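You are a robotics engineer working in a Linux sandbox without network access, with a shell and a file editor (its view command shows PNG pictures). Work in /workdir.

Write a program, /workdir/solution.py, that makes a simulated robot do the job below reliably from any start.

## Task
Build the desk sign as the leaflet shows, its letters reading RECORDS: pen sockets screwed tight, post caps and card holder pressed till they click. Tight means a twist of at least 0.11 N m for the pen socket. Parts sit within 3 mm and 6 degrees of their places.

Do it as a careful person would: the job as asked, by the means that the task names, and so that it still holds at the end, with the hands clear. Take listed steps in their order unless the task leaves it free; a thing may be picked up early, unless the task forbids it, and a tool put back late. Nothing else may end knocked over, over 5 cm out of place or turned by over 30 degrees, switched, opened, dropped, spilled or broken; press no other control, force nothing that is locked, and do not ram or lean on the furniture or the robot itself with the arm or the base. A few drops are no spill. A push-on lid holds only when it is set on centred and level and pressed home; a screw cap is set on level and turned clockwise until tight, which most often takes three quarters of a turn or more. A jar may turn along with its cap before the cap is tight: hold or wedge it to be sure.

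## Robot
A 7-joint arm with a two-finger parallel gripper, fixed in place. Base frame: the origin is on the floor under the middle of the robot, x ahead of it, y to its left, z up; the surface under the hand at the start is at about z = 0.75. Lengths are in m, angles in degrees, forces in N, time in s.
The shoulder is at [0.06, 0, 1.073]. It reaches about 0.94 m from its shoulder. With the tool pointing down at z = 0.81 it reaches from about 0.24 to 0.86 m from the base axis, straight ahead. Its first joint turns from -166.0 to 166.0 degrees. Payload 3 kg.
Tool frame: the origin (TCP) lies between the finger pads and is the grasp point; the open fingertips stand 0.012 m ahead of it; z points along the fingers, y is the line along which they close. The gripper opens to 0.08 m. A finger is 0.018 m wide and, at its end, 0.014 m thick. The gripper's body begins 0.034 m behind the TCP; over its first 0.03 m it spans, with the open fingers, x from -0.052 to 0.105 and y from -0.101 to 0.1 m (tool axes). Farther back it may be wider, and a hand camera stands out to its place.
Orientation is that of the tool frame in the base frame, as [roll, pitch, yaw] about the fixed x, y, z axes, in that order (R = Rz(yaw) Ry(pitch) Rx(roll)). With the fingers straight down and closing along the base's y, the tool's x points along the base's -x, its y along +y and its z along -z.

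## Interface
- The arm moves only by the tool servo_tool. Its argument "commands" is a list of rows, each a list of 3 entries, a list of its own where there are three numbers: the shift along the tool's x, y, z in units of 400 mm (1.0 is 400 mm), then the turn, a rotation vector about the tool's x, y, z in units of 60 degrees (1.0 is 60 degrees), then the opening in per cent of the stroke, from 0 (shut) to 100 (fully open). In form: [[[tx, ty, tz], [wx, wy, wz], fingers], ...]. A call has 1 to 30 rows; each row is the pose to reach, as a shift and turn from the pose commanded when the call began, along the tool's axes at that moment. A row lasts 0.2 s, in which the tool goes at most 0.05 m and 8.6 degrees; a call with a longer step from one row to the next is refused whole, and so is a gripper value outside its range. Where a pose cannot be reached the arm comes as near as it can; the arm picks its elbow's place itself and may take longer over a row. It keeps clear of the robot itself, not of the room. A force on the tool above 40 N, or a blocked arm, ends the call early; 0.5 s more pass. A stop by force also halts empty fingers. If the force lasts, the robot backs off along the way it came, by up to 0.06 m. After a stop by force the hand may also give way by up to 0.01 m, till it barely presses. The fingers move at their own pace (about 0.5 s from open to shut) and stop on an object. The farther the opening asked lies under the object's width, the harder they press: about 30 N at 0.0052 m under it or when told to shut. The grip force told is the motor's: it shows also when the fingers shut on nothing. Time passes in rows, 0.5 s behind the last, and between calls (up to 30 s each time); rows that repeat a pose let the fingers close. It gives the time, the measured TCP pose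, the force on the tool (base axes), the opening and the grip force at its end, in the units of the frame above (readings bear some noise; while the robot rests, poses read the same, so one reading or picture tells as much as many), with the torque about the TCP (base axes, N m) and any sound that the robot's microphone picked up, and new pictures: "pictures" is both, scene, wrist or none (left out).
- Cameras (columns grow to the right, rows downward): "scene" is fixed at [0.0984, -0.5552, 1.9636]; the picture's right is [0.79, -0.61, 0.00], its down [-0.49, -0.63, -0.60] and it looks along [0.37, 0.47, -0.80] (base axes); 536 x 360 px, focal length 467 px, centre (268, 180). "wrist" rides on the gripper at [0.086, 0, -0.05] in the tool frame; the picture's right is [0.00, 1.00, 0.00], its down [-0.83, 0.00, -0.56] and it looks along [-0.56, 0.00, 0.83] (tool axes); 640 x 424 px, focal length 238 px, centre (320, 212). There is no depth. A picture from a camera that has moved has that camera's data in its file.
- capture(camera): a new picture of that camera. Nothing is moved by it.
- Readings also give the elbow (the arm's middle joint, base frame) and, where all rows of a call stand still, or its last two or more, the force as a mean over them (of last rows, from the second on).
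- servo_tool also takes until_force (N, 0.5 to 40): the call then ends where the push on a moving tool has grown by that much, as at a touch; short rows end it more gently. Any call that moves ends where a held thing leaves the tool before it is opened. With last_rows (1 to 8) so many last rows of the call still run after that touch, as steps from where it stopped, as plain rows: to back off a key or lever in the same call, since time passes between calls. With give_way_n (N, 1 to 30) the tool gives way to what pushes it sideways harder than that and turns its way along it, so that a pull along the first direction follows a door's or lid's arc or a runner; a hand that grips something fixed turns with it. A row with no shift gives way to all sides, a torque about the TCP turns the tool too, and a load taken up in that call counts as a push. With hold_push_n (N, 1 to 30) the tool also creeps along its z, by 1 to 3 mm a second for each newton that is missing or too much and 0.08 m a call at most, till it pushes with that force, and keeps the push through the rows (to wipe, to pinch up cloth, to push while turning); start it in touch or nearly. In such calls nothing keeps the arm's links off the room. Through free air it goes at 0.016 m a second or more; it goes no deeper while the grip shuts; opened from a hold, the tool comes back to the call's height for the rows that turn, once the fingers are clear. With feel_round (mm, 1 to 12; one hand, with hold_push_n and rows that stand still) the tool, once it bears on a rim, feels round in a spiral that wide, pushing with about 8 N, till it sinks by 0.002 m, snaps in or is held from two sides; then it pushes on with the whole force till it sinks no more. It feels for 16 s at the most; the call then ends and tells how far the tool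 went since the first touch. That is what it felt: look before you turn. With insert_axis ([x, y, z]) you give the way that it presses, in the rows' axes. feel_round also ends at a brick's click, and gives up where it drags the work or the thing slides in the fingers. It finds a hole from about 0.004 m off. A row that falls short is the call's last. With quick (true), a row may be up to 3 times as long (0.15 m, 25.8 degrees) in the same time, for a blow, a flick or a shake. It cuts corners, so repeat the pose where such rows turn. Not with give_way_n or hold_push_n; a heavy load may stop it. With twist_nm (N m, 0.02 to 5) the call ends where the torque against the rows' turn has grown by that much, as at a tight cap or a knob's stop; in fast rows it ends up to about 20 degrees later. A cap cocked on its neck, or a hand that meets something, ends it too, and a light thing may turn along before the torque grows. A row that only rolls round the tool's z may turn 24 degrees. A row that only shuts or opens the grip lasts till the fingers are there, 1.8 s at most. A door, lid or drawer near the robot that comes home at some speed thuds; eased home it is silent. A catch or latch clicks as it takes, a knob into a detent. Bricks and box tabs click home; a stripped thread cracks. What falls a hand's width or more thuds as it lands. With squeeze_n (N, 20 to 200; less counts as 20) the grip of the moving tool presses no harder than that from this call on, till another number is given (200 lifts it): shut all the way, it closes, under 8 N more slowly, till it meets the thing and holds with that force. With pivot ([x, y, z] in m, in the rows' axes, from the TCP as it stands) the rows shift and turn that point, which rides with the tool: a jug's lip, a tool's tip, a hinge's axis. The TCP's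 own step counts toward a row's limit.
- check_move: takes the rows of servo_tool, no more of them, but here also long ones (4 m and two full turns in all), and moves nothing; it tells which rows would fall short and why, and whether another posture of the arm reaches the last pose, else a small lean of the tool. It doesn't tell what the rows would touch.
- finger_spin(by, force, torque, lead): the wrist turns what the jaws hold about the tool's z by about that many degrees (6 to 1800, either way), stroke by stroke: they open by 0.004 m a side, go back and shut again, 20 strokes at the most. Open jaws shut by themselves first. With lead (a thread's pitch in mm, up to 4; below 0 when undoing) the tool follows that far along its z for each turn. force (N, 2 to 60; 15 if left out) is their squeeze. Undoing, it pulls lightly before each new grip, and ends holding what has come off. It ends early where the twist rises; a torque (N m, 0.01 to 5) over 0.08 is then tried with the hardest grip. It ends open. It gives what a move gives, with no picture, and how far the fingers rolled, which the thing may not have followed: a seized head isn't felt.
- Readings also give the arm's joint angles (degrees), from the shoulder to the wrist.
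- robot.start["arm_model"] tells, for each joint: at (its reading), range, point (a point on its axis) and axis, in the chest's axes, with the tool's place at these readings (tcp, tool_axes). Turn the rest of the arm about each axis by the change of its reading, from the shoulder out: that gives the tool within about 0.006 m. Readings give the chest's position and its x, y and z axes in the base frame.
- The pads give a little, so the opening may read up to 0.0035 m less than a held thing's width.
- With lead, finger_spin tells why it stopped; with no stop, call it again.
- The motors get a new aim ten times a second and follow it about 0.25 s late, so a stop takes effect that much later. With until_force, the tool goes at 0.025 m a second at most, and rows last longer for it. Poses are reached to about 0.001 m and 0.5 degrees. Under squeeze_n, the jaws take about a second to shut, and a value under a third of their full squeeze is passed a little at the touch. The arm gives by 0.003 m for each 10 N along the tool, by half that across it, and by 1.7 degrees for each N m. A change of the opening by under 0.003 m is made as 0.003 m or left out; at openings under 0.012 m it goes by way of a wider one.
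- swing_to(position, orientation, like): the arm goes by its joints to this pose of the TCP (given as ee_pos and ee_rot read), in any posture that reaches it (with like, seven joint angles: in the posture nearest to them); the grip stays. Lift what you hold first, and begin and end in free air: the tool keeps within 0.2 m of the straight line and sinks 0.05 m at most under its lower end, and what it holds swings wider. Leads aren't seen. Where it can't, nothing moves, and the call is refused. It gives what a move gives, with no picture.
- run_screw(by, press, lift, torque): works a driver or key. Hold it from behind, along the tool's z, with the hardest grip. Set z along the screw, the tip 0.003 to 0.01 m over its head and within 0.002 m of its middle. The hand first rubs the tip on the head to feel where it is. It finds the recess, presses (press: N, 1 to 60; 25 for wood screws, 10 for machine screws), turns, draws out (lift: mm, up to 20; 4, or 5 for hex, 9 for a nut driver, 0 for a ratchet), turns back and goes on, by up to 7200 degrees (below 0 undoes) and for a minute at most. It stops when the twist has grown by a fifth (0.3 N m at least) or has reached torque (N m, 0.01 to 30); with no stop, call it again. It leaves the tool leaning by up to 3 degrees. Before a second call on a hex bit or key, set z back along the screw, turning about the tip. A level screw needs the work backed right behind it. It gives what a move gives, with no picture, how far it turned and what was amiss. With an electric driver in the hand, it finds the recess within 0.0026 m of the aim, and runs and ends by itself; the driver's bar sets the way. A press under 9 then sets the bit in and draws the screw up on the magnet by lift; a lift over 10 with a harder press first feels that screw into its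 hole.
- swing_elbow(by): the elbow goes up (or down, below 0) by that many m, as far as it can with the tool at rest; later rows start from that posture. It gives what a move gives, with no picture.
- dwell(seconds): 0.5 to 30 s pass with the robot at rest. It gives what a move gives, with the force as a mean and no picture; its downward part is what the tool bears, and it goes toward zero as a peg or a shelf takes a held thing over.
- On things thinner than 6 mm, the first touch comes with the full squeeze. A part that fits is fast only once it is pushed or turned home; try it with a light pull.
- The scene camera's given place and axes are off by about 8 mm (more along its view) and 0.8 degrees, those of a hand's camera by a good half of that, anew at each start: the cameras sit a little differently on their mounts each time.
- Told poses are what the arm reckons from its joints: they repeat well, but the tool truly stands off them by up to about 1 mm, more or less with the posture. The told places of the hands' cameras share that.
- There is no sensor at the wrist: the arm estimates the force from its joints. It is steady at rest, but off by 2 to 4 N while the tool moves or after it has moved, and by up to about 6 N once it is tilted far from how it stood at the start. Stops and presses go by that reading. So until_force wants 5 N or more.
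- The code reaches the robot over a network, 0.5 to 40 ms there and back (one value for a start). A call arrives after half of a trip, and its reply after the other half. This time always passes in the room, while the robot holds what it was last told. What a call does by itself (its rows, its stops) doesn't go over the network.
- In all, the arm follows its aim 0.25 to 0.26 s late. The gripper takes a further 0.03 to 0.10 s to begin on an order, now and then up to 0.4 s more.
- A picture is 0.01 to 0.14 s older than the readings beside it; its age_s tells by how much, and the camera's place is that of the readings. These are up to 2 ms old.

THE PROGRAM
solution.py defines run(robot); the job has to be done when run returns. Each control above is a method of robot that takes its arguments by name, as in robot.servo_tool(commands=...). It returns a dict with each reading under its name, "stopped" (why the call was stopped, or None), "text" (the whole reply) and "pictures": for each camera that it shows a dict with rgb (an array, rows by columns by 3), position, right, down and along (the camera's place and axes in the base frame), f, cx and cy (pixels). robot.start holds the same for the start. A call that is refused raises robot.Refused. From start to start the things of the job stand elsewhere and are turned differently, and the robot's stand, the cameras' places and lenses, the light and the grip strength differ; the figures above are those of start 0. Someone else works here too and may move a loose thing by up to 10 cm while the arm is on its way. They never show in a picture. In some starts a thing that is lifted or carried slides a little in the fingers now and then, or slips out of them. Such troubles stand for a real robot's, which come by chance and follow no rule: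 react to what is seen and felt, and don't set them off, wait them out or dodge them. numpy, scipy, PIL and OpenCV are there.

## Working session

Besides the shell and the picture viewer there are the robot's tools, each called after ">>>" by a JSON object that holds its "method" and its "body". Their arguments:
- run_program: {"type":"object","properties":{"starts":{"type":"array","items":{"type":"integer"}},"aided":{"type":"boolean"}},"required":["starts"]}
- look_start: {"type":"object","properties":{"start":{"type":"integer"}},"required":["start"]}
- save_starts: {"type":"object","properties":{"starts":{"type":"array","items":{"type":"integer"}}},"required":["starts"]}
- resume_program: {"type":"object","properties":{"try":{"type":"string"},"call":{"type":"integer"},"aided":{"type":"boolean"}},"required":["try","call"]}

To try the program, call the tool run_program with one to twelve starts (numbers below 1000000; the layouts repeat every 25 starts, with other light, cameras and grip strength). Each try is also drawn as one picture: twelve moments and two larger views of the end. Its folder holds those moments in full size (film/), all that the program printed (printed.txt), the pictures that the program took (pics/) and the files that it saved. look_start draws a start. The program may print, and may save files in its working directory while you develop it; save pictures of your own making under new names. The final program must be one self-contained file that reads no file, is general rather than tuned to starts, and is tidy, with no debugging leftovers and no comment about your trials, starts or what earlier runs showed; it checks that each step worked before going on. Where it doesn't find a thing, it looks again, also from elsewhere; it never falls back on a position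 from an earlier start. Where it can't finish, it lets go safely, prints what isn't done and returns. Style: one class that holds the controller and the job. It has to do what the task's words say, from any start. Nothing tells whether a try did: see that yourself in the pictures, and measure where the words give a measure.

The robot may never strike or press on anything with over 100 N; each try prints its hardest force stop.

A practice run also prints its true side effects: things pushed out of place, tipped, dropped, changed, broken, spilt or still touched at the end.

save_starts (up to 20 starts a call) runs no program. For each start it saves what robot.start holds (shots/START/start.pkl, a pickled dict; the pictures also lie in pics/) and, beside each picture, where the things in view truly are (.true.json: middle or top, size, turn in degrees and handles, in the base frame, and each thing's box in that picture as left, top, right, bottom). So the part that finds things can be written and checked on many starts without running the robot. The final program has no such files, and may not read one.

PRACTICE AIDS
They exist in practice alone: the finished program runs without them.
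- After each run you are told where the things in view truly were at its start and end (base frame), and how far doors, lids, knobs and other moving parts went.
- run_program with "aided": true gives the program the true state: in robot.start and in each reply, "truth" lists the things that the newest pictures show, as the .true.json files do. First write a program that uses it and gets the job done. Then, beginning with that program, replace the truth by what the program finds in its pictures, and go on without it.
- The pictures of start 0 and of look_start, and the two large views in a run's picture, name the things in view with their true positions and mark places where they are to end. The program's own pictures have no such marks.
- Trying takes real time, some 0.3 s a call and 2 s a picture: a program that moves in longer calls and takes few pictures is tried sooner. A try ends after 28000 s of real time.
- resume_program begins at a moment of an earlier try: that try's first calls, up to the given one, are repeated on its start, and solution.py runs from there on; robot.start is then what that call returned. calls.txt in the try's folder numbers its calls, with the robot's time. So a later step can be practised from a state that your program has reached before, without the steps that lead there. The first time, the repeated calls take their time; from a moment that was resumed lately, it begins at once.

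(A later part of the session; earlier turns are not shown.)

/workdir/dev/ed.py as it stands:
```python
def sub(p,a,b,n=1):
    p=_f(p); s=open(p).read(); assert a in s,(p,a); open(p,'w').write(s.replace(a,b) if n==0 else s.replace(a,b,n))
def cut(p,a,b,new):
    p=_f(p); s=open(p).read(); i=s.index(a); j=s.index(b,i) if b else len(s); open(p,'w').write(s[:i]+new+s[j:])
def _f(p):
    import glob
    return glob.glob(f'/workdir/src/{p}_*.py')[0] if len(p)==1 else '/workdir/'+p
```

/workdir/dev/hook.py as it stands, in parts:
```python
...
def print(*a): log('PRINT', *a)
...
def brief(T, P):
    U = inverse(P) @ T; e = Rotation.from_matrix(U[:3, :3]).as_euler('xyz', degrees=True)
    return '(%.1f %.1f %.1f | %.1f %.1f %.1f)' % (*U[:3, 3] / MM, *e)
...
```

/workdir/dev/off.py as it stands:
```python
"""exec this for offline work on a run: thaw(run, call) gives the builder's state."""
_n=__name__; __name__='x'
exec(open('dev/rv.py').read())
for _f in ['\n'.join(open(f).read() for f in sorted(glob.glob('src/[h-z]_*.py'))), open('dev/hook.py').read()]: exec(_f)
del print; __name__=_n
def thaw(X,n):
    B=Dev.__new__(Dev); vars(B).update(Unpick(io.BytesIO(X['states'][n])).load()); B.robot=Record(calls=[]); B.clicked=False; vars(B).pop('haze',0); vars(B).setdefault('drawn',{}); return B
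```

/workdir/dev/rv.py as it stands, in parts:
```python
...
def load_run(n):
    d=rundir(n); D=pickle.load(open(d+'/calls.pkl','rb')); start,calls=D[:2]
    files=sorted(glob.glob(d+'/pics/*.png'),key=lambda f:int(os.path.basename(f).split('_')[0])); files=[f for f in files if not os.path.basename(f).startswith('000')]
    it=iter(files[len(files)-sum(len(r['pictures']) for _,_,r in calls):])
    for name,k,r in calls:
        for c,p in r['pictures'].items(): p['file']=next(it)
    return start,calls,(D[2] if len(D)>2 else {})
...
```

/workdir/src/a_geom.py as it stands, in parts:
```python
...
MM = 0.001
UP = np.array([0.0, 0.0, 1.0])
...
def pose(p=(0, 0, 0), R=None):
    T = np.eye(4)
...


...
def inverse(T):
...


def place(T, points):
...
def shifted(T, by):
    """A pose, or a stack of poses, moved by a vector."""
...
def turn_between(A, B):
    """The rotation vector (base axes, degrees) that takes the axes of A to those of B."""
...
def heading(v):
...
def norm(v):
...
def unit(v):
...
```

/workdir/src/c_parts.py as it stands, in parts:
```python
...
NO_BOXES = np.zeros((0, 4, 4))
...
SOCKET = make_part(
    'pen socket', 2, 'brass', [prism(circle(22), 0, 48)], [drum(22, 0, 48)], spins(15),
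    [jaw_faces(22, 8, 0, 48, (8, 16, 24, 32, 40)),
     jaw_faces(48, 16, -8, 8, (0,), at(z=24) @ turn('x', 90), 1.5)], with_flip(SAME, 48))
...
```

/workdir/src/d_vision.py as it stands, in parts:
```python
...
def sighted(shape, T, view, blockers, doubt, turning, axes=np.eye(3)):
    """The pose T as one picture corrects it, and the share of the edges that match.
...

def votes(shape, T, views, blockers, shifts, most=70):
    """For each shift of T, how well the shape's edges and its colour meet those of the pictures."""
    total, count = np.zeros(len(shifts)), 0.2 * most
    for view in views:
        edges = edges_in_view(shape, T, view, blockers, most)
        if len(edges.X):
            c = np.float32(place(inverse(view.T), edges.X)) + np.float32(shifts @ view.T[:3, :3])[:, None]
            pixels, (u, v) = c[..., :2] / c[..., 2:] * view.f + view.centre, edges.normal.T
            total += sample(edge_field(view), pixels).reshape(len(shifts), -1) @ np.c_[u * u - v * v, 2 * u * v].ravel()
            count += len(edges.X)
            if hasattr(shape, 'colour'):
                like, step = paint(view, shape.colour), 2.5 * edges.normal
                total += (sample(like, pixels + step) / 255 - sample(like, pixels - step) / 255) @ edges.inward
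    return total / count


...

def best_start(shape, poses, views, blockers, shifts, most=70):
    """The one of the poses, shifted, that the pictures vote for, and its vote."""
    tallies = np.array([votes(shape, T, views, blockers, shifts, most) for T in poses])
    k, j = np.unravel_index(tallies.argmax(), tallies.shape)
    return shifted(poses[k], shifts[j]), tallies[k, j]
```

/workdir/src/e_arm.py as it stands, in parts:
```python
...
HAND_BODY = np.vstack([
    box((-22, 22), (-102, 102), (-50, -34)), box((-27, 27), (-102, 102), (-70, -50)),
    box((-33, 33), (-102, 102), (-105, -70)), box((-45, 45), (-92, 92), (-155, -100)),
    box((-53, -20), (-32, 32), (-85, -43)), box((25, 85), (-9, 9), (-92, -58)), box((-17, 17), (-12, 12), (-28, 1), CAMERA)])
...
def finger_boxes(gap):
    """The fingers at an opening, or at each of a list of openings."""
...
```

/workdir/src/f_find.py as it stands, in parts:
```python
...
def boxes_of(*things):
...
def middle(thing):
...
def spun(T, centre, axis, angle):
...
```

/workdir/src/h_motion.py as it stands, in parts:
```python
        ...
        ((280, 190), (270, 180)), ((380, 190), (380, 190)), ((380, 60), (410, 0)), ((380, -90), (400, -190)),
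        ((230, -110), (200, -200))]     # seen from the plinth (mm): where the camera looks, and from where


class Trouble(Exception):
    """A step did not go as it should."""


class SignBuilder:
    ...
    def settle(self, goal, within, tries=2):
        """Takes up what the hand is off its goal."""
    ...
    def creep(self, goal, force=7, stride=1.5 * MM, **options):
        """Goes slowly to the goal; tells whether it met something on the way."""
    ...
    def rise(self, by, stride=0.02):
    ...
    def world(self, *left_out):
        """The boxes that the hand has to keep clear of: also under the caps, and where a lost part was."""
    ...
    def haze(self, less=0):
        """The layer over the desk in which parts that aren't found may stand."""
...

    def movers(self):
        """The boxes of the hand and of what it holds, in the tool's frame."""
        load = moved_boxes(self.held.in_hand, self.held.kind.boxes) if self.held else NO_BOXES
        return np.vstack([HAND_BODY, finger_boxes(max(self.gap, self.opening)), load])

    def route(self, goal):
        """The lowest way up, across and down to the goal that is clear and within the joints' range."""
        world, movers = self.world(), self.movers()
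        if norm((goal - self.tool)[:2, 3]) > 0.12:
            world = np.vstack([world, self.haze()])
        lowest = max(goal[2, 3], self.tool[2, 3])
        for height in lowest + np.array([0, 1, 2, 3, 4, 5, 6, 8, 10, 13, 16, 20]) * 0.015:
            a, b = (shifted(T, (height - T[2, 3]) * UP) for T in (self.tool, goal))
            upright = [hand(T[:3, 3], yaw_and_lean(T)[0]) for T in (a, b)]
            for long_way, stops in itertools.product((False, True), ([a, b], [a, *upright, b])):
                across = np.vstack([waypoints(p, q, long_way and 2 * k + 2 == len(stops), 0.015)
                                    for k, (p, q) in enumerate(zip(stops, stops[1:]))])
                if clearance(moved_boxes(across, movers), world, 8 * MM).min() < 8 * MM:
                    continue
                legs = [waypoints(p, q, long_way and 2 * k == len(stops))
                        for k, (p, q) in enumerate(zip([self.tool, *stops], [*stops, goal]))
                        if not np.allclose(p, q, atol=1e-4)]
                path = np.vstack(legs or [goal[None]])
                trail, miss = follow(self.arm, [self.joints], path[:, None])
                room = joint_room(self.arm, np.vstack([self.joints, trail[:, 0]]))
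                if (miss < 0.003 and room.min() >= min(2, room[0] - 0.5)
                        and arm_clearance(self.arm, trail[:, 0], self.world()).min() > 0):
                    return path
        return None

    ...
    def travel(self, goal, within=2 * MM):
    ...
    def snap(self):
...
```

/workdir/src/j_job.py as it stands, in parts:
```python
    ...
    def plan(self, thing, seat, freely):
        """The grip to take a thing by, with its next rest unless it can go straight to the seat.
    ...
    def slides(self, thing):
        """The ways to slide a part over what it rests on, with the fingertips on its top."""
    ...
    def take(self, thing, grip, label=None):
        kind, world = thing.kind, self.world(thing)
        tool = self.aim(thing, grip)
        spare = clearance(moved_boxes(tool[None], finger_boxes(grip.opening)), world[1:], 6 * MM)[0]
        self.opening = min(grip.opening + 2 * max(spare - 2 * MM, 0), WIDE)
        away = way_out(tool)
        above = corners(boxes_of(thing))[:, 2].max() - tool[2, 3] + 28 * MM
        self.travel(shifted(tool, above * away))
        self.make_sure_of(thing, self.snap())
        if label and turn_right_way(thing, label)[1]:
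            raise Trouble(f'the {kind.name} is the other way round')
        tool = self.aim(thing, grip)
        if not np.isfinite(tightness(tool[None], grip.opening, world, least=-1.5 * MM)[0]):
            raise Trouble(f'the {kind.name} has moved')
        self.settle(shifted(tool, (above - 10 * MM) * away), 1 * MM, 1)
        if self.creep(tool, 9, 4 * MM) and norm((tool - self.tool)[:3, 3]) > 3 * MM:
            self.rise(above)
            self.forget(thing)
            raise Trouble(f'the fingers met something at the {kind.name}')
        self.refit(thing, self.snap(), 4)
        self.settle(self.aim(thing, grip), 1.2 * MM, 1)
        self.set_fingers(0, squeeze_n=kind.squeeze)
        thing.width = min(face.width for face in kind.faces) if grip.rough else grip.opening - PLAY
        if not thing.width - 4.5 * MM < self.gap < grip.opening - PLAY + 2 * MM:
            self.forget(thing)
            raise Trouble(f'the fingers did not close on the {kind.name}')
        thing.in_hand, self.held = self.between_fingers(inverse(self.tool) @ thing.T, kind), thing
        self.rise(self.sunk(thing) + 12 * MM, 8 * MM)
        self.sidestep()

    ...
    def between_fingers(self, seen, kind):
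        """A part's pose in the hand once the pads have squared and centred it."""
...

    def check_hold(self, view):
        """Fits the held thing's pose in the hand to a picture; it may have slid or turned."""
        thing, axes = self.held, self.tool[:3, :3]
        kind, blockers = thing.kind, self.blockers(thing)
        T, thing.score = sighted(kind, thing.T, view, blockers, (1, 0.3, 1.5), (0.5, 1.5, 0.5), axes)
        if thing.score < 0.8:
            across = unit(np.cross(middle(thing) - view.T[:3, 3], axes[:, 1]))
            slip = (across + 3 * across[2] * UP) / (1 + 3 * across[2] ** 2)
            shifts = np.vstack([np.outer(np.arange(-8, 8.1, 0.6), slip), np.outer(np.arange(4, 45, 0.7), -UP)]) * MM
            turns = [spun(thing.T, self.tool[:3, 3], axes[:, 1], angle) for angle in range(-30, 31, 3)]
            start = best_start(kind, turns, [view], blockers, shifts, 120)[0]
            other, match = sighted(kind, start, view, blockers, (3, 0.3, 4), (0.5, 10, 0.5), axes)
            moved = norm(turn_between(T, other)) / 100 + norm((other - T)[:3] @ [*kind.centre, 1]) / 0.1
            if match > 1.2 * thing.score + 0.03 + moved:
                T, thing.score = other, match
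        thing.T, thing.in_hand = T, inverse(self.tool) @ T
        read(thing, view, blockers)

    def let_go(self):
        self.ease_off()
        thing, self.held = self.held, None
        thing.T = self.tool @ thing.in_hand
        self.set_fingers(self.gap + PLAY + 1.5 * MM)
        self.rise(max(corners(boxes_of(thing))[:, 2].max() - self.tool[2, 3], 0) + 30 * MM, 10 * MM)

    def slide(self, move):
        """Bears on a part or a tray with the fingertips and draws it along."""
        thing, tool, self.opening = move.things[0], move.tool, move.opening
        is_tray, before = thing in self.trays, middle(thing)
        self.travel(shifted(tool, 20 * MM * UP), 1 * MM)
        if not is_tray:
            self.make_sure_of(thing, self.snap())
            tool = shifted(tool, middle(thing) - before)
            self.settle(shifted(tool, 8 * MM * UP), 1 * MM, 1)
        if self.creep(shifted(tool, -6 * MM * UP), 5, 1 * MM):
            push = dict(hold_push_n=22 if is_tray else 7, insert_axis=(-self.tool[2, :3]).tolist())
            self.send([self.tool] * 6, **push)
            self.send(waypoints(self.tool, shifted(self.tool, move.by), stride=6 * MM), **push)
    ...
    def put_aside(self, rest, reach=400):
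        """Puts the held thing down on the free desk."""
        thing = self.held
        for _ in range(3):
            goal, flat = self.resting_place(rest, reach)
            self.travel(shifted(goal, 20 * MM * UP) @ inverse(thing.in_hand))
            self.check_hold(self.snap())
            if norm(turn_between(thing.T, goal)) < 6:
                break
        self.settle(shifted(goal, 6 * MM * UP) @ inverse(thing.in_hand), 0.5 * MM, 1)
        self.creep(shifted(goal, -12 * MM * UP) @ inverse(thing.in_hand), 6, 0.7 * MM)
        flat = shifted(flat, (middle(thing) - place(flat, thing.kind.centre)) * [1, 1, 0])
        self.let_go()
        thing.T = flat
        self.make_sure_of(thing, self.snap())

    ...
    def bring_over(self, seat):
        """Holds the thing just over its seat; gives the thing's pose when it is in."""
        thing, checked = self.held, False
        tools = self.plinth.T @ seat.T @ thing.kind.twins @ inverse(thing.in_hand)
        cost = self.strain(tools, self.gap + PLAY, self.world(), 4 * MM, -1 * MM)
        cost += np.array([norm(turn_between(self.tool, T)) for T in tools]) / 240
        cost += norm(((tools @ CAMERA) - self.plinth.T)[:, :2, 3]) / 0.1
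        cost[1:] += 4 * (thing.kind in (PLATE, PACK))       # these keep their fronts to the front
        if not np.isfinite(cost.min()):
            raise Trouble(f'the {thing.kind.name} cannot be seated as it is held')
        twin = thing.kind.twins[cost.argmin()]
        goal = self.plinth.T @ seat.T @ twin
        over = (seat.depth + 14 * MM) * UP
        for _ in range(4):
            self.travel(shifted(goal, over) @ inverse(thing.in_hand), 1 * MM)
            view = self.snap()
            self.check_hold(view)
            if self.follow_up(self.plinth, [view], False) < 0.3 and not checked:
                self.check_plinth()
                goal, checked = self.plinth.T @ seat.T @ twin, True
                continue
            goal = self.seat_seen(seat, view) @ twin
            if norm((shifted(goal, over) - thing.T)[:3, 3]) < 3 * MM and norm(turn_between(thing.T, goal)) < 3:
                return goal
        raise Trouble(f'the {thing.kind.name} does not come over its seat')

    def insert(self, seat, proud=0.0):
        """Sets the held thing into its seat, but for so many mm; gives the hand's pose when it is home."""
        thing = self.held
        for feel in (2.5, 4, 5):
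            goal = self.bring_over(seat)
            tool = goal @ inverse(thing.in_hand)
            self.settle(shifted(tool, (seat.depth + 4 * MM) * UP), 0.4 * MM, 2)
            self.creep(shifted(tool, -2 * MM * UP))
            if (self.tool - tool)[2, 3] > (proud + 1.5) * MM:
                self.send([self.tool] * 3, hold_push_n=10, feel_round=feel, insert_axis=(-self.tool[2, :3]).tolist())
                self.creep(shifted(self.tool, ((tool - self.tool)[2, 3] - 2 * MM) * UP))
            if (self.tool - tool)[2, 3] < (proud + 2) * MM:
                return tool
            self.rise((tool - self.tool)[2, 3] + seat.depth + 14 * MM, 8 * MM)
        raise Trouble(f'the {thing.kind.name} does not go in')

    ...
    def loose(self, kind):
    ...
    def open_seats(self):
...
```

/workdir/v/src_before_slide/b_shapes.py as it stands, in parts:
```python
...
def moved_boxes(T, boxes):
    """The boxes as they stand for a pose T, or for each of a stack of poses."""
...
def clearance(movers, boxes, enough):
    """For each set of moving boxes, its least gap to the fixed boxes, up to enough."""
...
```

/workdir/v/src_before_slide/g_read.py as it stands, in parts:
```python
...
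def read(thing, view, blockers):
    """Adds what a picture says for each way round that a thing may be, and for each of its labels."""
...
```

```bash
cd /workdir && cat > /tmp/e2.py <<'EOF'
exec(open('dev/ed.py').read())
cut('j','    def check_hold(self, view):','    def let_go(self):','''    def check_hold(self, view):
        """Fits the held thing's pose in the hand to a picture; it may have slid or turned."""
        thing, axes = self.held, self.tool[:3, :3]
        kind, blockers = thing.kind, self.blockers(thing)
        T, thing.score = sighted(kind, thing.T, view, blockers, (3, 0.3, 0.5) if thing.felt else (1, 0.3, 1.5), (0.5, 1.5, 0.5), axes)
        found = [(thing.score, thing.score, T)]
        across = unit(np.cross(middle(thing) - view.T[:3, 3], axes[:, 1]))
        shifts = np.vstack([np.outer(np.arange(-8, 8.1, 0.6), way) for way in (across, UP)]) * MM
        for sag in (0, 12, 24, 36, -12) * (thing.score < 0.8):
            turns = [spun(shifted(thing.T, -sag * MM * UP), self.tool[:3, 3], axes[:, 1], angle)
                     for angle in (range(-9, 10, 3) if sag else range(-30, 31, 3))]
            start = best_start(kind, turns, [view], blockers, shifts, 120, False)[0]
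            other, match = sighted(kind, start, view, blockers, (3, 0.3, 4), (0.5, 10, 0.5), axes)
            moved = norm(turn_between(T, other)) / 200 + norm((other - T)[:3] @ [*kind.centre, 1]) / 0.2
            found.append((match - moved - 0.06 - 0.1 * thing.felt, match, other))
        _, thing.score, thing.T = max(found, key=lambda fitted: fitted[0])
        thing.in_hand, thing.felt = inverse(self.tool) @ thing.T, False
        read(thing, view, blockers)

    def feel_slide(self, height):
        """Takes it that the held thing has slid in the fingers, as it bears with its pose at this height."""
        thing = self.held
        thing.T = shifted(thing.T, (height - thing.T[2, 3]) * UP)
        thing.in_hand, thing.felt = inverse(self.tool) @ thing.T, True

    def carry(self, goal, room):
        """Takes the held thing to a pose with some room under it, the last of the way down by feel."""
        tool = goal @ inverse(self.held.in_hand)
        if norm((tool - self.tool)[:3, 3]) > 10 * MM or norm(turn_between(self.tool, tool)) > 8:
            self.travel(shifted(tool, SAG * UP), 6 * MM)
        if self.creep(tool, 9, 4 * MM):
            self.feel_slide(goal[2, 3] - room)
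            self.rise(room, 8 * MM)
        else:
            self.settle(tool, 1 * MM)

''')
sub('j','''            self.travel(shifted(goal, 20 * MM * UP) @ inverse(thing.in_hand))
            self.check_hold(self.snap())
            if norm(turn_between(thing.T, goal)) < 6:
                break
        self.settle(shifted(goal, 6 * MM * UP) @ inverse(thing.in_hand), 0.5 * MM, 1)
''','''            self.carry(shifted(goal, 14 * MM * UP), 14 * MM)
            self.check_hold(self.snap())
            if norm(turn_between(thing.T, goal)) < 6:
                break
        self.creep(shifted(goal, 6 * MM * UP) @ inverse(thing.in_hand), 9, 4 * MM)
''')
sub('j','''            self.travel(shifted(goal, over) @ inverse(thing.in_hand), 1 * MM)
''','''            self.carry(shifted(goal, over), 14 * MM)
''')
sub('j','''            self.rise((tool - self.tool)[2, 3] + seat.depth + 14 * MM, 8 * MM)
        raise''','''            if (self.tool - tool)[2, 3] > seat.depth + 1.5 * MM:
                self.feel_slide(goal[2, 3] + seat.depth)
            self.rise(goal[2, 3] + seat.depth + 14 * MM - thing.T[2, 3], 8 * MM)
        raise''')
sub('j','''        thing.in_hand, self.held = self.between_fingers(inverse(self.tool) @ thing.T, kind), thing
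''','''        thing.in_hand, thing.felt = self.between_fingers(inverse(self.tool) @ thing.T, kind), False
        self.held = thing
''')
sub('d','''def votes(shape, T, views, blockers, shifts, most=70):''','''def votes(shape, T, views, blockers, shifts, most=70, by_colour=True):''')
sub('d',"            if hasattr(shape, 'colour'):","            if by_colour and hasattr(shape, 'colour'):")
sub('d','''def best_start(shape, poses, views, blockers, shifts, most=70):''','''def best_start(shape, poses, views, blockers, shifts, most=70, by_colour=True):''')
sub('d','votes(shape, T, views, blockers, shifts, most) for','votes(shape, T, views, blockers, shifts, most, by_colour) for')
sub('h','''class Trouble(Exception):''','''SAG = 25 * MM       # how far a carried part may have slid down in the fingers unnoticed


class Trouble(Exception):''')
sub('h','''(230, -110), (200, -200))]     # seen from the plinth (mm): where the camera looks, and from where


SAG''','''(230, -110), (200, -200))]     # seen from the plinth (mm): where the camera looks, and from where
SAG''')
sub('h','''            world = np.vstack([world, self.haze()])
        lowest''','''            world = np.vstack([world, self.haze()])
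            movers = np.vstack([movers, moved_boxes(pose(-SAG * self.tool[2, :3]), self.load_boxes())])
        lowest''')
cut('h','    def movers(self):','    def route(','''    def load_boxes(self):
        return moved_boxes(self.held.in_hand, self.held.kind.boxes) if self.held else NO_BOXES

    def movers(self):
        """The boxes of the hand and of what it holds, in the tool's frame."""
        return np.vstack([HAND_BODY, finger_boxes(max(self.gap, self.opening)), self.load_boxes()])

''')
EOF
python /tmp/e2.py; cat dev/t9.py dev/fake.py; cat src/f_find.py | sed -n 1,171p
```

```text
# offline walk through the plan of each layout
_n4=__name__; __name__='y'
exec(open('dev/t7.py').read()); __name__=_n4
ims=[]
for s in map(int,sys.argv[1:]):
    B=scene2(s); P=B.site; B.missing=lambda k:0
    for se in SEATS:
        k=se.kind; L=B.loose(k)[:1 if k is LETTER else 9]
        if not L: print(s,k.name,'missing'); continue
        t=min(L,key=lambda t:B.plan(t,se,False).cost)
        for rep in range(5):
            t0=time.time(); g=B.next_move(t,se,True,B.trays); where='%4.0f %4.0f %3.0f'%tuple(place(inverse(P),middle(t))/MM); dt='%.0fs'%(time.time()-t0)
            if not np.isfinite(g.cost):
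                print(s,k.name,where,'NO ROOM',brief(t.T,P),dt,flush=True); im=topmap(B,middle(t),mark=t); cv2.putText(im,str(s),(2,14),0,.5,(255,0,255)); ims.append(im); break
            if g.in_the_way:
                o=g.in_the_way[0]; print(s,k.name,where,'clear',o.kind.name,'%.1f'%g.cost,'then %.1f'%B.next_move(o,None,False).cost,dt,flush=True)
                o.T=set_down(o.kind,o.T,B.free_spots(120)[0])
            elif hasattr(g,'by'):
                print(s,k.name,where,'slide','tray' if g.things[0] in B.trays else 'it',np.round(g.by@P[:3,:3]/MM)[:2],'tilt %.0f'%tilt_of(g.tool),'%.1f'%g.cost,dt,flush=True)
                shift_all(g.things,g.by); B.drawn[g.things[0]]=0
            else:
                if g.rough or rep or g.cost>g.least+5: print(s,k.name,where,'cost %.1f/%.1f open %.0f'%(g.cost,g.least,g.opening/MM),'rough' if g.rough else 'aside' if g.then else 'home','tilt %.0f'%tilt_of(t.T@g.T),dt,flush=True)
                break
        t.T=P@se.T; B.seated[se]=t
if ims: sheet(ims,4,'v/hard%s.png'%sys.argv[1])
"""A kinematic stand-in for the robot, to catch plain errors."""
import pickle, numpy as np
def make(M, start):
    class Fake:
        class Refused(Exception): pass
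        def __init__(s):
            s.start=pickle.load(open(f'shots/{start}/start.pkl','rb')); s.arm=M.arm_model(s.start); s.q=np.array(s.start['joint angles']); s.gap=.08; s.n=0
            s.T=M.forward(s.arm,s.q[None])[0][0]
        def reply(s):
            s.n+=1
            return {'ee_pos':s.T[:3,3],'ee_rot':M.Rotation.from_matrix(s.T[:3,:3]).as_euler('xyz',degrees=True),'joint angles':s.q,'finger_gap':s.gap,'stopped':None,'time_s':s.n,'text':''}
        def servo_tool(s,commands,**k):
            P=np.array([s.T@M.pose(np.array(c[0])*.4,M.Rotation.from_rotvec(np.array(c[1])*60,degrees=True).as_matrix()) for c in commands]); assert len(P)<=30
            for a,b in zip([s.T,*P],P): assert M.norm((a-b)[:3,3])<.05 and M.norm(M.turn_between(a,b))<8.6,(a,b)
            s.q=M.follow(s.arm,[s.q],P[:,None])[0][-1,0]; s.T=P[-1]; return s.reply()
        def swing_elbow(s,by): s.q=M.postures(s.arm,[s.T])[0][0]; print('elbow',round(by,3)); return s.reply()
        def capture(s,camera): return {'pictures':{'wrist':s.start['pictures']['wrist']}}
    return Fake()

# ---------------------------------------------------------------- finding the parts

SIDES = np.array([np.eye(4), *(turn(axis, a) for axis in 'xy' for a in (90, -90)), turn('x', 180)])


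def make_thing(kind, T, score=1.0):
    return Record(kind=kind, T=T, score=score, in_hand=None,
                  evidence=np.zeros((len(kind.ways), len(kind.labels))) if kind in PARTS else None)


def boxes_of(*things):
    return np.vstack([NO_BOXES] + [moved_boxes(thing.T, thing.kind.boxes) for thing in things])


def middle(thing):
    return place(thing.T, thing.kind.centre)


def shift_all(things, by):
    for thing in things:
        thing.T = shifted(thing.T, by)


def spun(T, centre, axis, angle):
    return nudged(T, np.r_[0, 0, 0, np.radians(angle) * np.asarray(axis)], centre)


def set_down(kind, T, point):
    """The pose with the axes of T that has the part's underside over the point."""
    T = pose(R=T[:3, :3])
    low = corners(moved_boxes(T, kind.boxes))[:, 2].min()
    return shifted(T, point - [*place(T, kind.centre)[:2], low])


def plinth_site(picture):
    """Roughly where the dark plinth lies between its two wooden trays, by the room's camera."""
    view, line = make_view(picture), np.arange(-1.1, 1.105, 0.01)
    X = np.stack(np.meshgrid(0.3 + line, line, [DESK + 0.015], indexing='ij'), -1)[:, :, 0]
    colours = sample(view.rgb, project(view, X)).astype(np.float32)
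    warm = colours[..., 0] - colours[..., 2]
    warm = ramp(warm / np.percentile(warm[colours.any(-1)], 97), 0.2, 0.5).astype(np.float32)
    near, sites = grid(500, 10).reshape(101, 101, 3), []
    for yaw in range(-180, 180, 3):
        u, v, _ = place(turn('z', -yaw), near / MM).transpose(2, 0, 1)
        kernel = 0
        for left, right, front, back, weight in ((-440, -210, -95, 130, 1), (205, 445, -95, 130, 1), (-155, 155, -80, 75, -1),
                                                 (-450, 450, -200, -120, -1), (-520, -460, -100, 130, -0.3)):
            area = (u > left) & (u < right) & (v > front) & (v < back)
            kernel = kernel + weight * area / area.sum()
        vote = cv2.filter2D(warm, -1, kernel, borderType=cv2.BORDER_CONSTANT) - 9 * (X @ turn('z', yaw)[:3, 1] < 0.2)
        sites.append((vote.max(), yaw, X.reshape(-1, 3)[vote.argmax()]))
    _, yaw, point = max(sites, key=lambda site: site[0])
    return pose([*point[:2], DESK]) @ turn('z', yaw)


def rests(kind):
    """For each side that a part can lie on, its turns that look different."""
    if 'rests' not in kind.cache:
        groups, seen, alike = [], np.zeros((0, 3, 3)), np.vstack(kind.ways[:, None] @ kind.twins)
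        for side in SIDES:
            group = []
            for T in spins(10) @ side:
                if not (np.einsum('ij,nij->n', T[:3, :3], seen) > 2.98).any():
                    group.append(T)
                    seen = np.vstack([seen, (T @ alike)[:, :3, :3]])
            groups += [group] * bool(group)
        kind.cache['rests'] = groups
    return kind.cache['rests']


def best_views(views, kind, T, blockers, count):
    """The nearest of the views that show most of a part."""
    centre = place(T, kind.centre)
    views = [view for view in views if in_frame(view, project(view, centre))]
    worth = [edges_in_view(kind, T, view, blockers, 40).share ** 2 / norm(view.T[:3, 3] - centre) for view in views]
    return [views[k] for k in np.argsort(worth)[::-1][:count] if worth[k] > 0.2 * max(worth)]


def likeness(kind, T, views, blockers):
    """How much the pictures look like the part at that pose, from 0 to 1."""
    match, fill, halo, shown = [], [], [], 0.0
    for view in views:
        edges = edges_in_view(kind, T, view, blockers, 200)
        if len(edges.X):
            offset, clear = seek_edges(view, edges, 2)
            like, rim = paint(view, kind.colour), edges.inward != 0
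            inner = project(view, 0.65 * edges.X + 0.35 * place(T, kind.centre))
            outer = edges.pixels - 4 * edges.inward[:, None] * edges.normal
            match.extend(np.minimum(1.5 * clear / (1 + (offset / 0.9) ** 2), 1))
            fill.extend(sample(like, inner[None])[0] / 255)
            halo.extend(sample(like, outer[None])[0][rim] / 255)
            shown += edges.share
    if len(halo) < 12:
        return 0.0
    return np.mean(match) * min(np.mean(fill) / kind.fill, 1) * (1 - 0.7 * np.mean(halo)) * min(shown / 0.8, 1)


def leans_in_hole(kind, T):
    return kind.wobble > 1 and T[2, 2] > 0.9


def leanings(kind, T):
    """The poses in which a pen may lean in the hole where it stands."""
    upright = pose(place(T, kind.pivot)) @ turn('z', heading(T[:3, 0]))
    return [upright @ turn('x', a) @ turn('y', b) @ pose(-kind.pivot)
            for a, b, _ in grid(12, 1.5) / MM if np.hypot(a, b) < 13]


def refined(kind, T, views, blockers):
    """The part fitted to the views: leaning as it does in T, unless it plainly doesn't."""
    if leans_in_hole(kind, T):
        T = best_start(kind, leanings(kind, T), views, blockers, grid(2, 2))[0]
    level = fit(kind, T, views, blockers, FLAT, (3, 3, 2, 2))[0]
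    free = fit(kind, level, views, blockers, FREE, (3, 3, 3, 2, 2))[0]
    level, free = (make_thing(kind, U, likeness(kind, U, views, blockers)) for U in (level, free))
    return free if free.score > 1.15 * level.score else level


def colour_spots(kind, ground, height, views, blockers):
    """The points, so high over a grid, at which the views agree on a patch of the part's colour; the best first."""
    points = ground + height * UP
    total, weight = np.zeros(points.shape[:2]), np.zeros(points.shape[:2]) + 3
    for view in views:
        eye, pixels = view.T[:3, 3], project(view, points)
        shows = in_frame(view, pixels) & (norm(points - eye) < 0.5) & (eye[2] > points[..., 2] + 0.02)
        if shows.any():
            sight = points[shows] - eye
            shows[shows] = in_sight(view, points[shows] - sight / sight[:, 2:] * (height - 7 * MM), blockers)
            near = shows * norm(points - eye) ** -2.0
            total, weight = total + near * sample(paint(view, kind.colour), pixels) / 255, weight + near
    agreed = cv2.GaussianBlur(total / weight, (0, 0), 1.5) / kind.fill
    agreed -= cv2.GaussianBlur(agreed, (0, 0), 10)
    peaks = (agreed >= cv2.dilate(agreed, np.ones((7, 7)))) & (agreed > 0.15)
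    return points[peaks][np.argsort(-agreed[peaks])]


def guess_at(kind, spot, levels, views, blockers):
    """The likeliest poses of a part that rests near the spot on one of the levels."""
    views = best_views(views, kind, set_down(kind, np.eye(4), np.r_[spot[:2], max(levels)]), blockers, 4)
    shifts = grid(min(max(kind.size) / MM / 2, 20), 2, (np.array(levels) - levels[0]) / MM)
    starts = [best_start(kind, [set_down(kind, T, np.r_[spot[:2], levels[0]]) for T in group], views, blockers, shifts)
              for group in rests(kind)]
    top = max(vote for _, vote in starts)
    return [refined(kind, T, views, blockers) for T, vote in starts if vote > max(0.8 * top, 0.15)]


def guess_leaning(kind, centre, views, blockers):
    """The likeliest poses of a part that has its middle near the centre and may lean any way."""
    views = best_views(views, kind, pose(centre - kind.centre), blockers, 3)
    starts, shifts = [], grid(12, 3, range(-12, 13, 3))
    for group, lean in itertools.product(rests(kind), (20, 40)):
        turns = [way @ turn('x', lean) @ way.T @ T for T in group[::2] for way in spins(45)]
        poses = [shifted(T, centre - place(T, kind.centre)) for T in turns]
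        starts.append(best_start(kind, poses, views, blockers, shifts, 40))
    starts.sort(key=lambda start: -start[1])
    return [refined(kind, fit(kind, T, views, blockers, FREE, (6, 5, 4, 4))[0], views, blockers) for T, _ in starts[:4]]


def alike(a, b):
    """Whether two things are the same part in much the same pose."""
    if a.kind is not b.kind or norm(middle(a) - middle(b)) > 8 * MM:
        return False
    return np.einsum('ij,nij->n', a.T[:3, :3], (b.T @ np.vstack(b.kind.ways[:, None] @ b.kind.twins))[:, :3, :3]).max() > 2.9


def overlap(a, b):
    """Whether two things would be in one another."""
    if norm(middle(a) - middle(b)) > (norm(a.kind.size) + norm(b.kind.size)) / 2:
        return False
    return clearance(boxes_of(a)[None], boxes_of(b), 0)[0] < -4 * MM
```

```bash
cd /workdir && head -30 runs/025_start35/log.txt | cut -c1-260; cat dev/t7.py | head -40; OMP_NUM_THREADS=1 timeout 500 python dev/t9.py 10
```

```text
SURVEY #48 plinth [ 0.6349 -0.1397  0.75  ] -89.88 d pack:0.89 letter:0.82 post:0.78 ue pen:0.76 letter:0.76 ed pen:0.73 letter:0.69 post:0.68  plate:0.57 letter:0.88 ip pot:0.86 letter:0.81 letter:0.80 letter:0.77 st cap:0.75 inkpot:0.75 st cap:0.73 holder:0.
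STEP #48 0 pen socket  
   refit #51 pen socket 0.72 (263.3 171.3 10.9 | 90.0 0.0 -150.9) [-0.3 0.2 -0.0 | -0.0 -0.0 -0.1] [ 0.2 -0.7]
  SLIDE #51 tray (325.2 14.3 -0.0 | -0.0 0.0 -0.1) by [  -0. -120.   -0.] tool (305.2 -5.7 26.0 | -180.0 0.0 -120.1) cost 28.3
     #54 servo_ until_for=5 z 26.1 F [-2.0, 0.0, 2.2] gap 80.0 row 24: touch 
     #55 servo_ hold_push=22 z 26.0 F [-10.6, 7.3, 22.4] gap 79.8  
     #56 servo_ hold_push=22 z 26.2 F [-0.6, -0.4, 22.4] gap 79.8  
   follow #60 tray 0.66 [1.6 2.0 -0.0 | 0.0 0.0 -0.1]
STEP #60 0 pen socket  
  FORGET #60 pen socket (199.5 162.0 10.9 | 90.0 0.0 113.8)
PRINT there is no room to take the pen socket
STEP #62 0 pen socket  
  FORGET #62 pen socket (263.3 171.3 10.9 | 90.0 0.0 -150.9)
PRINT there is no room to take the pen socket
STEP #64 0 pen socket  
   follow #73 plinth 0.44 [0.7 0.2 0.0 | -0.0 0.0 -0.0]
   follow #73 tray 0.00 [0.0 0.0 0.0 | 0.0 0.0 0.0]
   follow #73 tray 0.61 [0.4 0.7 -0.0 | -0.0 0.0 0.1]
  FOUND #73 pen socket 0.74 (263.6 171.4 10.9 | 90.0 0.0 -150.8)
  FOUND #73 pen socket 0.57 (199.3 162.3 10.9 | 90.0 0.0 113.1)
  SEEK #73 pen socket 2 -> 0
   refit #75 pen socket 0.73 (264.0 171.6 10.9 | 90.0 0.0 -150.4) [0.2 0.2 -0.0 | -0.0 -0.0 0.3] [ 0. -0.]
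   refit #80 pen socket 0.62 (263.1 171.5 10.9 | 90.0 0.0 -150.9) [-0.7 -0.1 -0.0 | -0.0 -0.0 -0.5] [ 0.7 -0.8]
  FORGET #80 pen socket (199.3 162.3 10.9 | 90.0 0.0 113.1)
PRINT there is no room to take the pen socket
STEP #82 0 pen socket  
  FORGET #82 pen socket (263.1 171.5 10.9 | 90.0 0.0 -150.9)
PRINT there is no room to take the pen socket
STEP #84 0 pen socket  
   follow #91 plinth 0.45 [0.1 0.3 0.0 | -0.0 0.0 -0.0]
# best possible margin of a straddling grip on the hard things, by kind of obstacle
_n2=__name__; __name__='y'
exec(open('dev/t6.py').read()); __name__=_n2
def scene2(s):
    if os.path.exists(f'v/state{s}.pkl'):
        return thaw({'states':{0:open(f'v/state{s}.pkl','rb').read()}},0)
    return scene(s)
def tools_of(t,P):
    c=middle(t); R=(Rotation.from_euler('z',P[:,:1],degrees=True)*Rotation.from_euler('x',P[:,2:3],degrees=True)*Rotation.from_euler('y',180-P[:,1:2],degrees=True)).as_matrix()
    T=np.tile(np.eye(4),(len(P),1,1)); T[:,:3,:3]=R; T[:,:3,3]=c-np.einsum('nij,nj->ni',R,np.c_[P[:,3],0*P[:,3],P[:,4]]*MM); return T
def margins(B,t,P,groups):
    T=tools_of(t,P); ax=np.abs(T[:,:3,1]@t.T[:3,2]); op=np.minimum(48*ax+22*np.sqrt(1-ax**2),(22+30*ax)/np.sqrt(1-ax**2+1e-6))*MM+PLAY
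    fb=moved_boxes(T,finger_boxes(op)); hb=moved_boxes(T,HAND_BODY); out={}
    for n,g in groups.items():
        out['f:'+n]=clearance(fb,g,.02)/MM+3; out['b:'+n]=clearance(hb,g,.02)/MM
    q,sp=postures(B.arm,T); w=forward(B.arm,q)[0]; out['ik']=np.where(sp>-90,sp,-10-norm((w-T)[:,:3,3])/MM)
    out['arm']=arm_clearance(B.arm,q,np.vstack(list(groups.values())))/MM
    return T,op,out
LO,HI=np.array([-999,-60,-20,-6,-4]),np.array([999,60,20,6,9])
def optimise(B,t,groups):
    r=np.random.default_rng(0); P=r.uniform([0,*LO[1:]],[360,*HI[1:]],(1500,5)); sc=np.array([20,12,8,4,4.])
    for it in range(7):
        T,op,m=margins(B,t,P,groups); v=np.min(list(m.values()),0); o=np.argsort(-v)
        if it==6: break
        el=P[o[:60 if it<3 else 15]]; P=np.vstack([el,np.clip(el[r.integers(len(el),size=600)]+r.normal(size=(600,5))*sc*.65**it,LO,HI)])
    k=o[0]; return v[k],P[k],op[k],{n:round(float(x[k]),0) for n,x in m.items() if x[k]<v[k]+2.5}
if __name__=='__main__':
  for s in map(int,sys.argv[1:]):
    B=scene2(s)
    for t in B.loose(SOCKET):
        p=place(inverse(B.site),middle(t))/MM
        if p[1]<60 or abs(t.T[2,2])>.9: continue
        sur=moved_boxes(B.site,SURROUNDINGS); lf=[f for f in B.fixtures if f.kind is LEAFLET]
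        G={'desk':sur[:1],'keep':sur[1:],'leaf':boxes_of(*lf),'tray':boxes_of(*B.trays,B.plinth)}
        a=heading((inverse(B.site)@t.T)[:3,2])%180; tr=inverse(B.site)@B.trays[1].T; L=inverse(B.site)@lf[0].T
        print(s,'at %.0f %.0f %.0f axis %.0f r %.3f'%(*p,a,norm(middle(t)[:2]-B.arm.points[0][:2])),'tray %.0f %.0f %.0f'%(*tr[:2,3]/MM,heading(tr[:3,0])),'leaf %.0f %.0f %.0f'%(*L[:2,3]/MM,heading(L[:3,0])))
        for name,more in (('bare',{}),('all',{o.kind.name+str(k):boxes_of(o) for k,o in enumerate(B.things) if o is not t and norm(middle(o)-middle(t))<.22})):
            v,P,op,m=optimise(B,t,{**G,**more}); print('     %s %.1f yaw %.0f tilt %.0f lean %.0f open %.0f'%(name,v,wrap(P[0]-heading(B.site[:3,0])),P[1],P[2],op/MM),m,flush=True)
            if v<0: break
10 pen socket  252  192  11 slide tray [  -0. -120.] tilt 0 28.2 3s
10 pen socket  252  192  11 clear pen socket 21.7 then inf 1s
10 pen socket  252  192  11 cost 15.7/5.0 open 28 aside tilt 21 1s
10 pen socket   80 -180  11 cost 10.4/5.0 open 28 aside tilt 15 0s
```

```bash
cd /workdir && grep -E "SURVEY|STEP|TAKE|SLIDE|PRINT|FOUND|SEEK|FORGET" runs/025_start40/log.txt | cut -c1-230 | head -40
```

```text
SURVEY #51 plinth [ 0.6411 -0.0945  0.75  ] -89.83 letter:0.78 letter:0.78 d pack:0.77 letter:0.75 letter:0.75 ue pen:0.70 ed pen:0.68 post:0.67 letter:0.65 post:0.61  plate:0.53 letter:0.84 letter:0.76 socket:0.76 st cap:0.73 st 
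STEP #51 0 pen socket  
  SLIDE #56 tray (324.1 -4.3 -0.0 | -0.0 0.0 2.0) by [   0. -120.   -0.] tool (324.1 -4.3 26.0 | -180.0 -0.0 -75.2) cost 30.4
STEP #66 0 pen socket  
  FORGET #69 pen socket (335.2 184.3 10.9 | 90.0 -0.0 -149.3)
PRINT there is no room to take the pen socket
STEP #71 0 pen socket  
  FOUND #80 pen socket 0.78 (334.9 183.5 10.9 | 90.0 -0.0 -149.3)
  SEEK #80 pen socket 1 -> 0
  FORGET #90 pen socket (204.9 181.1 10.9 | 90.0 0.0 132.0)
PRINT there is no room to take the pen socket
STEP #92 0 pen socket  
  FOUND #106 pen socket 0.66 (203.8 182.4 10.9 | 90.0 0.0 129.9)
  SEEK #106 pen socket 1 -> 0
  TAKE #114 pen socket   (334.9 184.0 10.9 | 90.0 -0.0 -149.1) tool (320.7 199.5 18.5 | -176.6 -37.3 69.5) open 58 cost 24.1 rough cpu 40
STEP #134 0 pen socket  
  TAKE #134 pen socket   (-387.7 -159.8 10.9 | 90.0 15.0 -31.8) tool (-413.2 -201.0 19.4 | 180.0 -45.0 58.2) open 28 cost 7.6 aside cpu 42
STEP #151 0 pen socket  
  TAKE #151 pen socket   (-400.4 -179.9 -0.0 | -0.0 0.0 44.8) tool (-400.4 -179.9 32.0 | 180.0 0.0 44.8) open 28 cost 0.2 home cpu 43
STEP #174 1 pen socket  
  FORGET #182 pen socket (204.7 181.2 10.9 | 90.0 0.0 132.1)
PRINT there is no room to take the pen socket
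STEP #184 1 pen socket  
  FOUND #197 pen socket 0.64 (203.6 182.4 10.9 | 90.0 0.0 129.3)
  SEEK #197 pen socket 1 -> 0
  FORGET #207 pen socket (204.2 181.5 10.9 | 90.0 0.0 130.6)
PRINT there is no room to take the pen socket
STEP #209 1 pen socket  
  FOUND #264 pen socket 0.67 (204.0 182.6 10.9 | 90.0 0.0 129.2)
  SEEK #264 pen socket 1 -> 0
  FORGET #273 pen socket (204.6 181.2 10.9 | 90.0 0.0 132.1)
PRINT there is no room to take the pen socket
STEP #275 1 pen socket  
  SEEK #326 pen socket 1 -> 1
PRINT no pen socket is to be seen
STEP #328 1 pen socket  
  SEEK #376 pen socket 1 -> 1
PRINT no pen socket is to be seen
  SLIDE #378 tray (329.7 -103.9 -0.0 | -0.0 -0.0 2.3) by [ -6. 100.   0.] tool (329.7 -103.9 26.0 | -180.0 -0.0 -75.2) cost 6.0
  SLIDE #388 tray (318.1 -20.6 -0.0 | -0.0 -0.0 2.2) by [ 6. 16.  0.] tool (318.1 -20.6 26.0 | -180.0 -0.0 -75.2) cost 5.2
```

```bash
cd /workdir && cat dev/t6.py | head -40; python dev/rv.py 025_start35 full=1 dots=0 62 80 && cp v/a.png v/b.png && python dev/rv.py 025_start40 full=1 dots=0 90 182 && python -c "
from PIL import Image; import numpy as np
Image.fromarray(np.vstack([np.array(Image.open('v/b.png')),np.array(Image.open('v/a.png'))])).save('v/a.png')"
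```

```text
import sys,time,pickle
exec(open('dev/off.py').read())
import types; M=types.SimpleNamespace(**globals()); exec(open('dev/fake.py').read())
import warnings; warnings.simplefilter('ignore')
def scene(s):
    B=SignBuilder(make(M,s)); c=pickle.load(open(f'v/things{s}.pkl','rb')); B.site=P=c['P']
    B.fixtures=[make_thing(k,T) for k,T in zip((PLINTH,LETTER_TRAY,FITTINGS_TRAY,LEAFLET),c['fx'])]; B.things=[make_thing(KIND[n],T,sc) for n,T,sc in c['things']]
    B.plinth,B.trays=B.fixtures[0],B.fixtures[1:3]
    return B
def topmap(B,c,half=130,size=320,mark=None,extra=()):
    im=np.full((size,size,3),255,np.uint8); c=place(inverse(B.site),c)/MM
    bx=[(b,(200,200,200)) for b in B.blockers(*B.things)]+[(b,(255,0,0) if t is mark else (0,0,0)) for t in B.things for b in boxes_of(t)]+[(b,(0,160,0)) for b in extra]
    for b,col in bx:
        p=place(inverse(B.site),corners(b[None]))/MM; q=((p[:,:2]-c[:2])*[1,-1]*size/2/half+size/2).astype(np.int32)
        cv2.polylines(im,[cv2.convexHull(q)],True,col,1)
    for t in B.things:
        p=place(inverse(B.site),middle(t))/MM; q=((p[:2]-c[:2])*[1,-1]*size/2/half+size/2).astype(int); cv2.putText(im,t.kind.name[-4:]+'%.0f'%((corners(boxes_of(t))[:,2].max()-.75)/MM),(int(q[0])-20,int(q[1])),0,.38,(0,0,255))
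    return im
if __name__=='__main__':
  ims=[]
  for s in map(int,sys.argv[1:]):
    B=scene(s); P=B.site
    for se in SEATS:
        k=se.kind; t0=time.time(); L=B.loose(k)[:1 if k is LETTER else 9]; opts=[(B.plan(t,se),t) for t in L]
        if not opts: print(s,k.name,'missing'); continue
        g,t=min(opts,key=lambda o:o[0].cost); where='%4.0f %4.0f %3.0f'%tuple(place(inverse(P),middle(t))/MM)
        if not np.isfinite(g.cost):
            print(s,k.name,where,'NO ROOM',brief(t.T,P),flush=True); im=topmap(B,middle(t),mark=t); cv2.putText(im,str(s),(2,14),0,.5,(255,0,255)); ims.append(im)
        elif g.rough or g.in_the_way or g.cost>(16 if k is SOCKET else 8):
            print(s,k.name,where,'cost %.1f open %.0f'%(g.cost,g.opening/MM),'rough' if g.rough else 'aside' if g.then else 'home',brief(t.T@g.T,P)[-20:],[o.kind.name for o in g.in_the_way],'%.0fs'%(time.time()-t0),flush=True)
            for j,o in enumerate(g.in_the_way): o.T=set_down(o.kind,o.T if o.kind.size[2]<.1 else SIDES[1],place(P,[.1*len([x for x in B.things if hasattr(x,'parked')])-.05,-.26,0])); o.parked=1
        t.T=P@se.T; B.seated[se]=t
  if ims: sheet(ims,4,'v/hard%s.png'%sys.argv[1])
```

View /workdir/v/a.png

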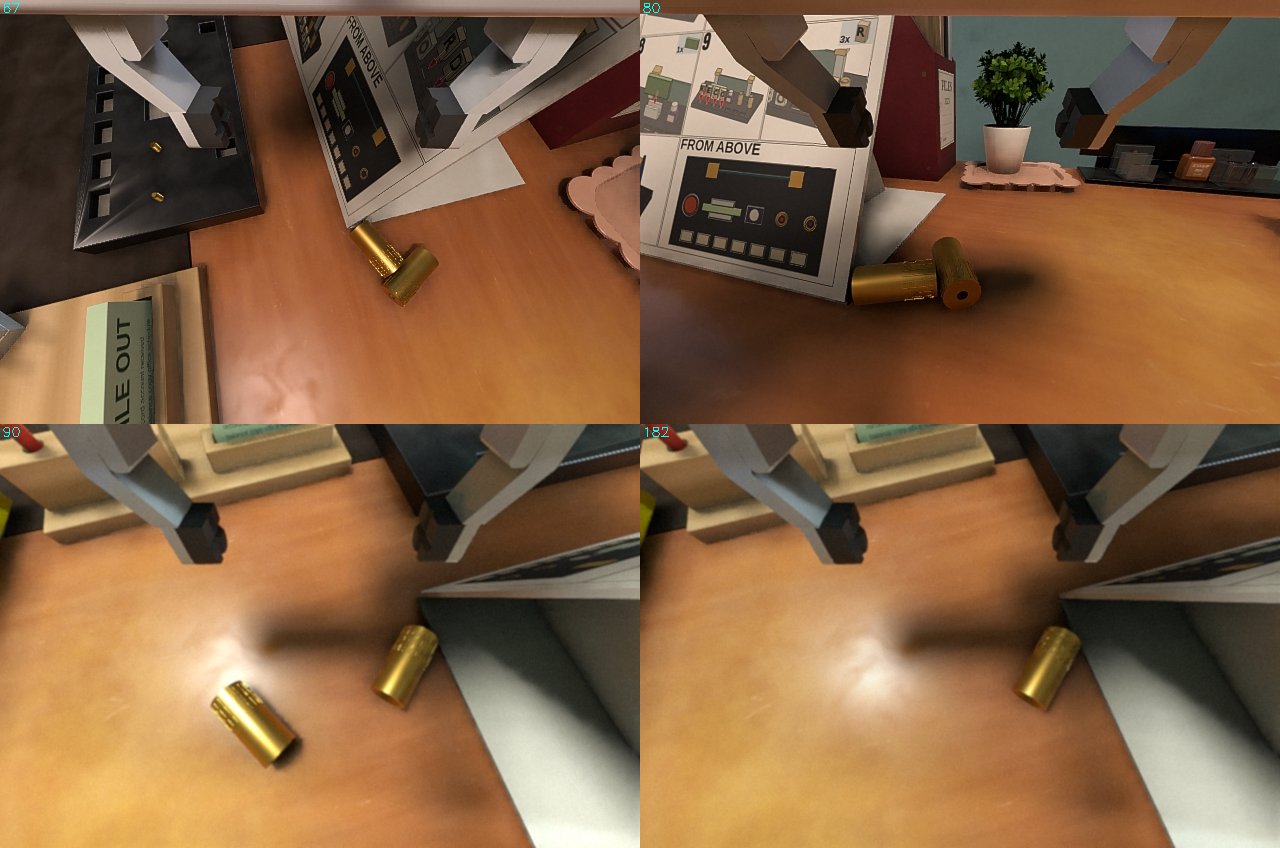

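```bash
cd /workdir && cat > dev/t22.py <<'EOF'
exec(open('dev/off.py').read())
import warnings; warnings.simplefilter('ignore')
for a in sys.argv[1:]:
    run,n=a.split(':'); start,calls,X=load_run(run); B=thaw(X,int(n)); P=B.site; B.missing=lambda k:0
    print(a,'leaflet',brief(B.fixtures[2].T,P),'tray',brief(B.trays[1].T,P))
    for t in B.loose(SOCKET):
        se=B.open_seats()[0]; t0=time.time()
        print('  socket',np.round(place(inverse(P),middle(t))/MM),'axis %.0f'%(heading((inverse(P)@t.T)[:3,2])%180),'gap %.1f'%(clearance(boxes_of(t)[None],B.world(t)[1:],.02)[0]/MM))
        g=B.plan(t,se,True); print('   plan %.1f'%g.cost,*((g.rough,[o.kind.name for o in g.in_the_way],brief(t.T@g.T,P),'open %.0f'%(g.opening/MM)) if np.isfinite(g.cost) else ()))
        for m in sorted(B.slides(t),key=lambda m:m.cost)[:6]:
            T=t.T; t.T=shifted(T,m.by); print('   slide %.1f'%m.cost,np.round(m.by@P[:3,:3]/MM),brief(m.tool,P),'then %.1f'%B.plan(t,se,False).cost); t.T=T
        print('   %.0fs'%(time.time()-t0))
EOF
OMP_NUM_THREADS=1 python dev/t22.py 025_start35:60 025_start40:174
```

```text
025_start35:60 leaflet (-10.8 155.2 0.0 | -0.0 -0.0 -0.1) tray (326.8 -103.7 -0.0 | -0.0 0.0 -0.1)
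  socket [252. 192.  11.] axis 119 gap 0.6
   plan 21.7 False ['pen socket'] (258.3 174.1 22.1 | -164.5 14.5 -57.0) open 28
   slide inf [-10.  17.  -0.] (251.7 194.1 36.7 | -180.0 30.0 -90.1) then inf
   slide inf [ 10. -17.   0.] (251.7 194.1 36.7 | -180.0 30.0 -90.1) then 14.3
   1s
  socket [221. 172.  11.] axis 24 gap -8.1
   plan inf
   0s
025_start40:174 leaflet (-17.6 148.7 0.1 | -0.0 0.0 -0.1) tray (330.1 -103.1 -0.0 | -0.0 0.0 2.4)
  socket [222. 198.  11.] axis 40 gap 0.3
   plan inf
   0s
```

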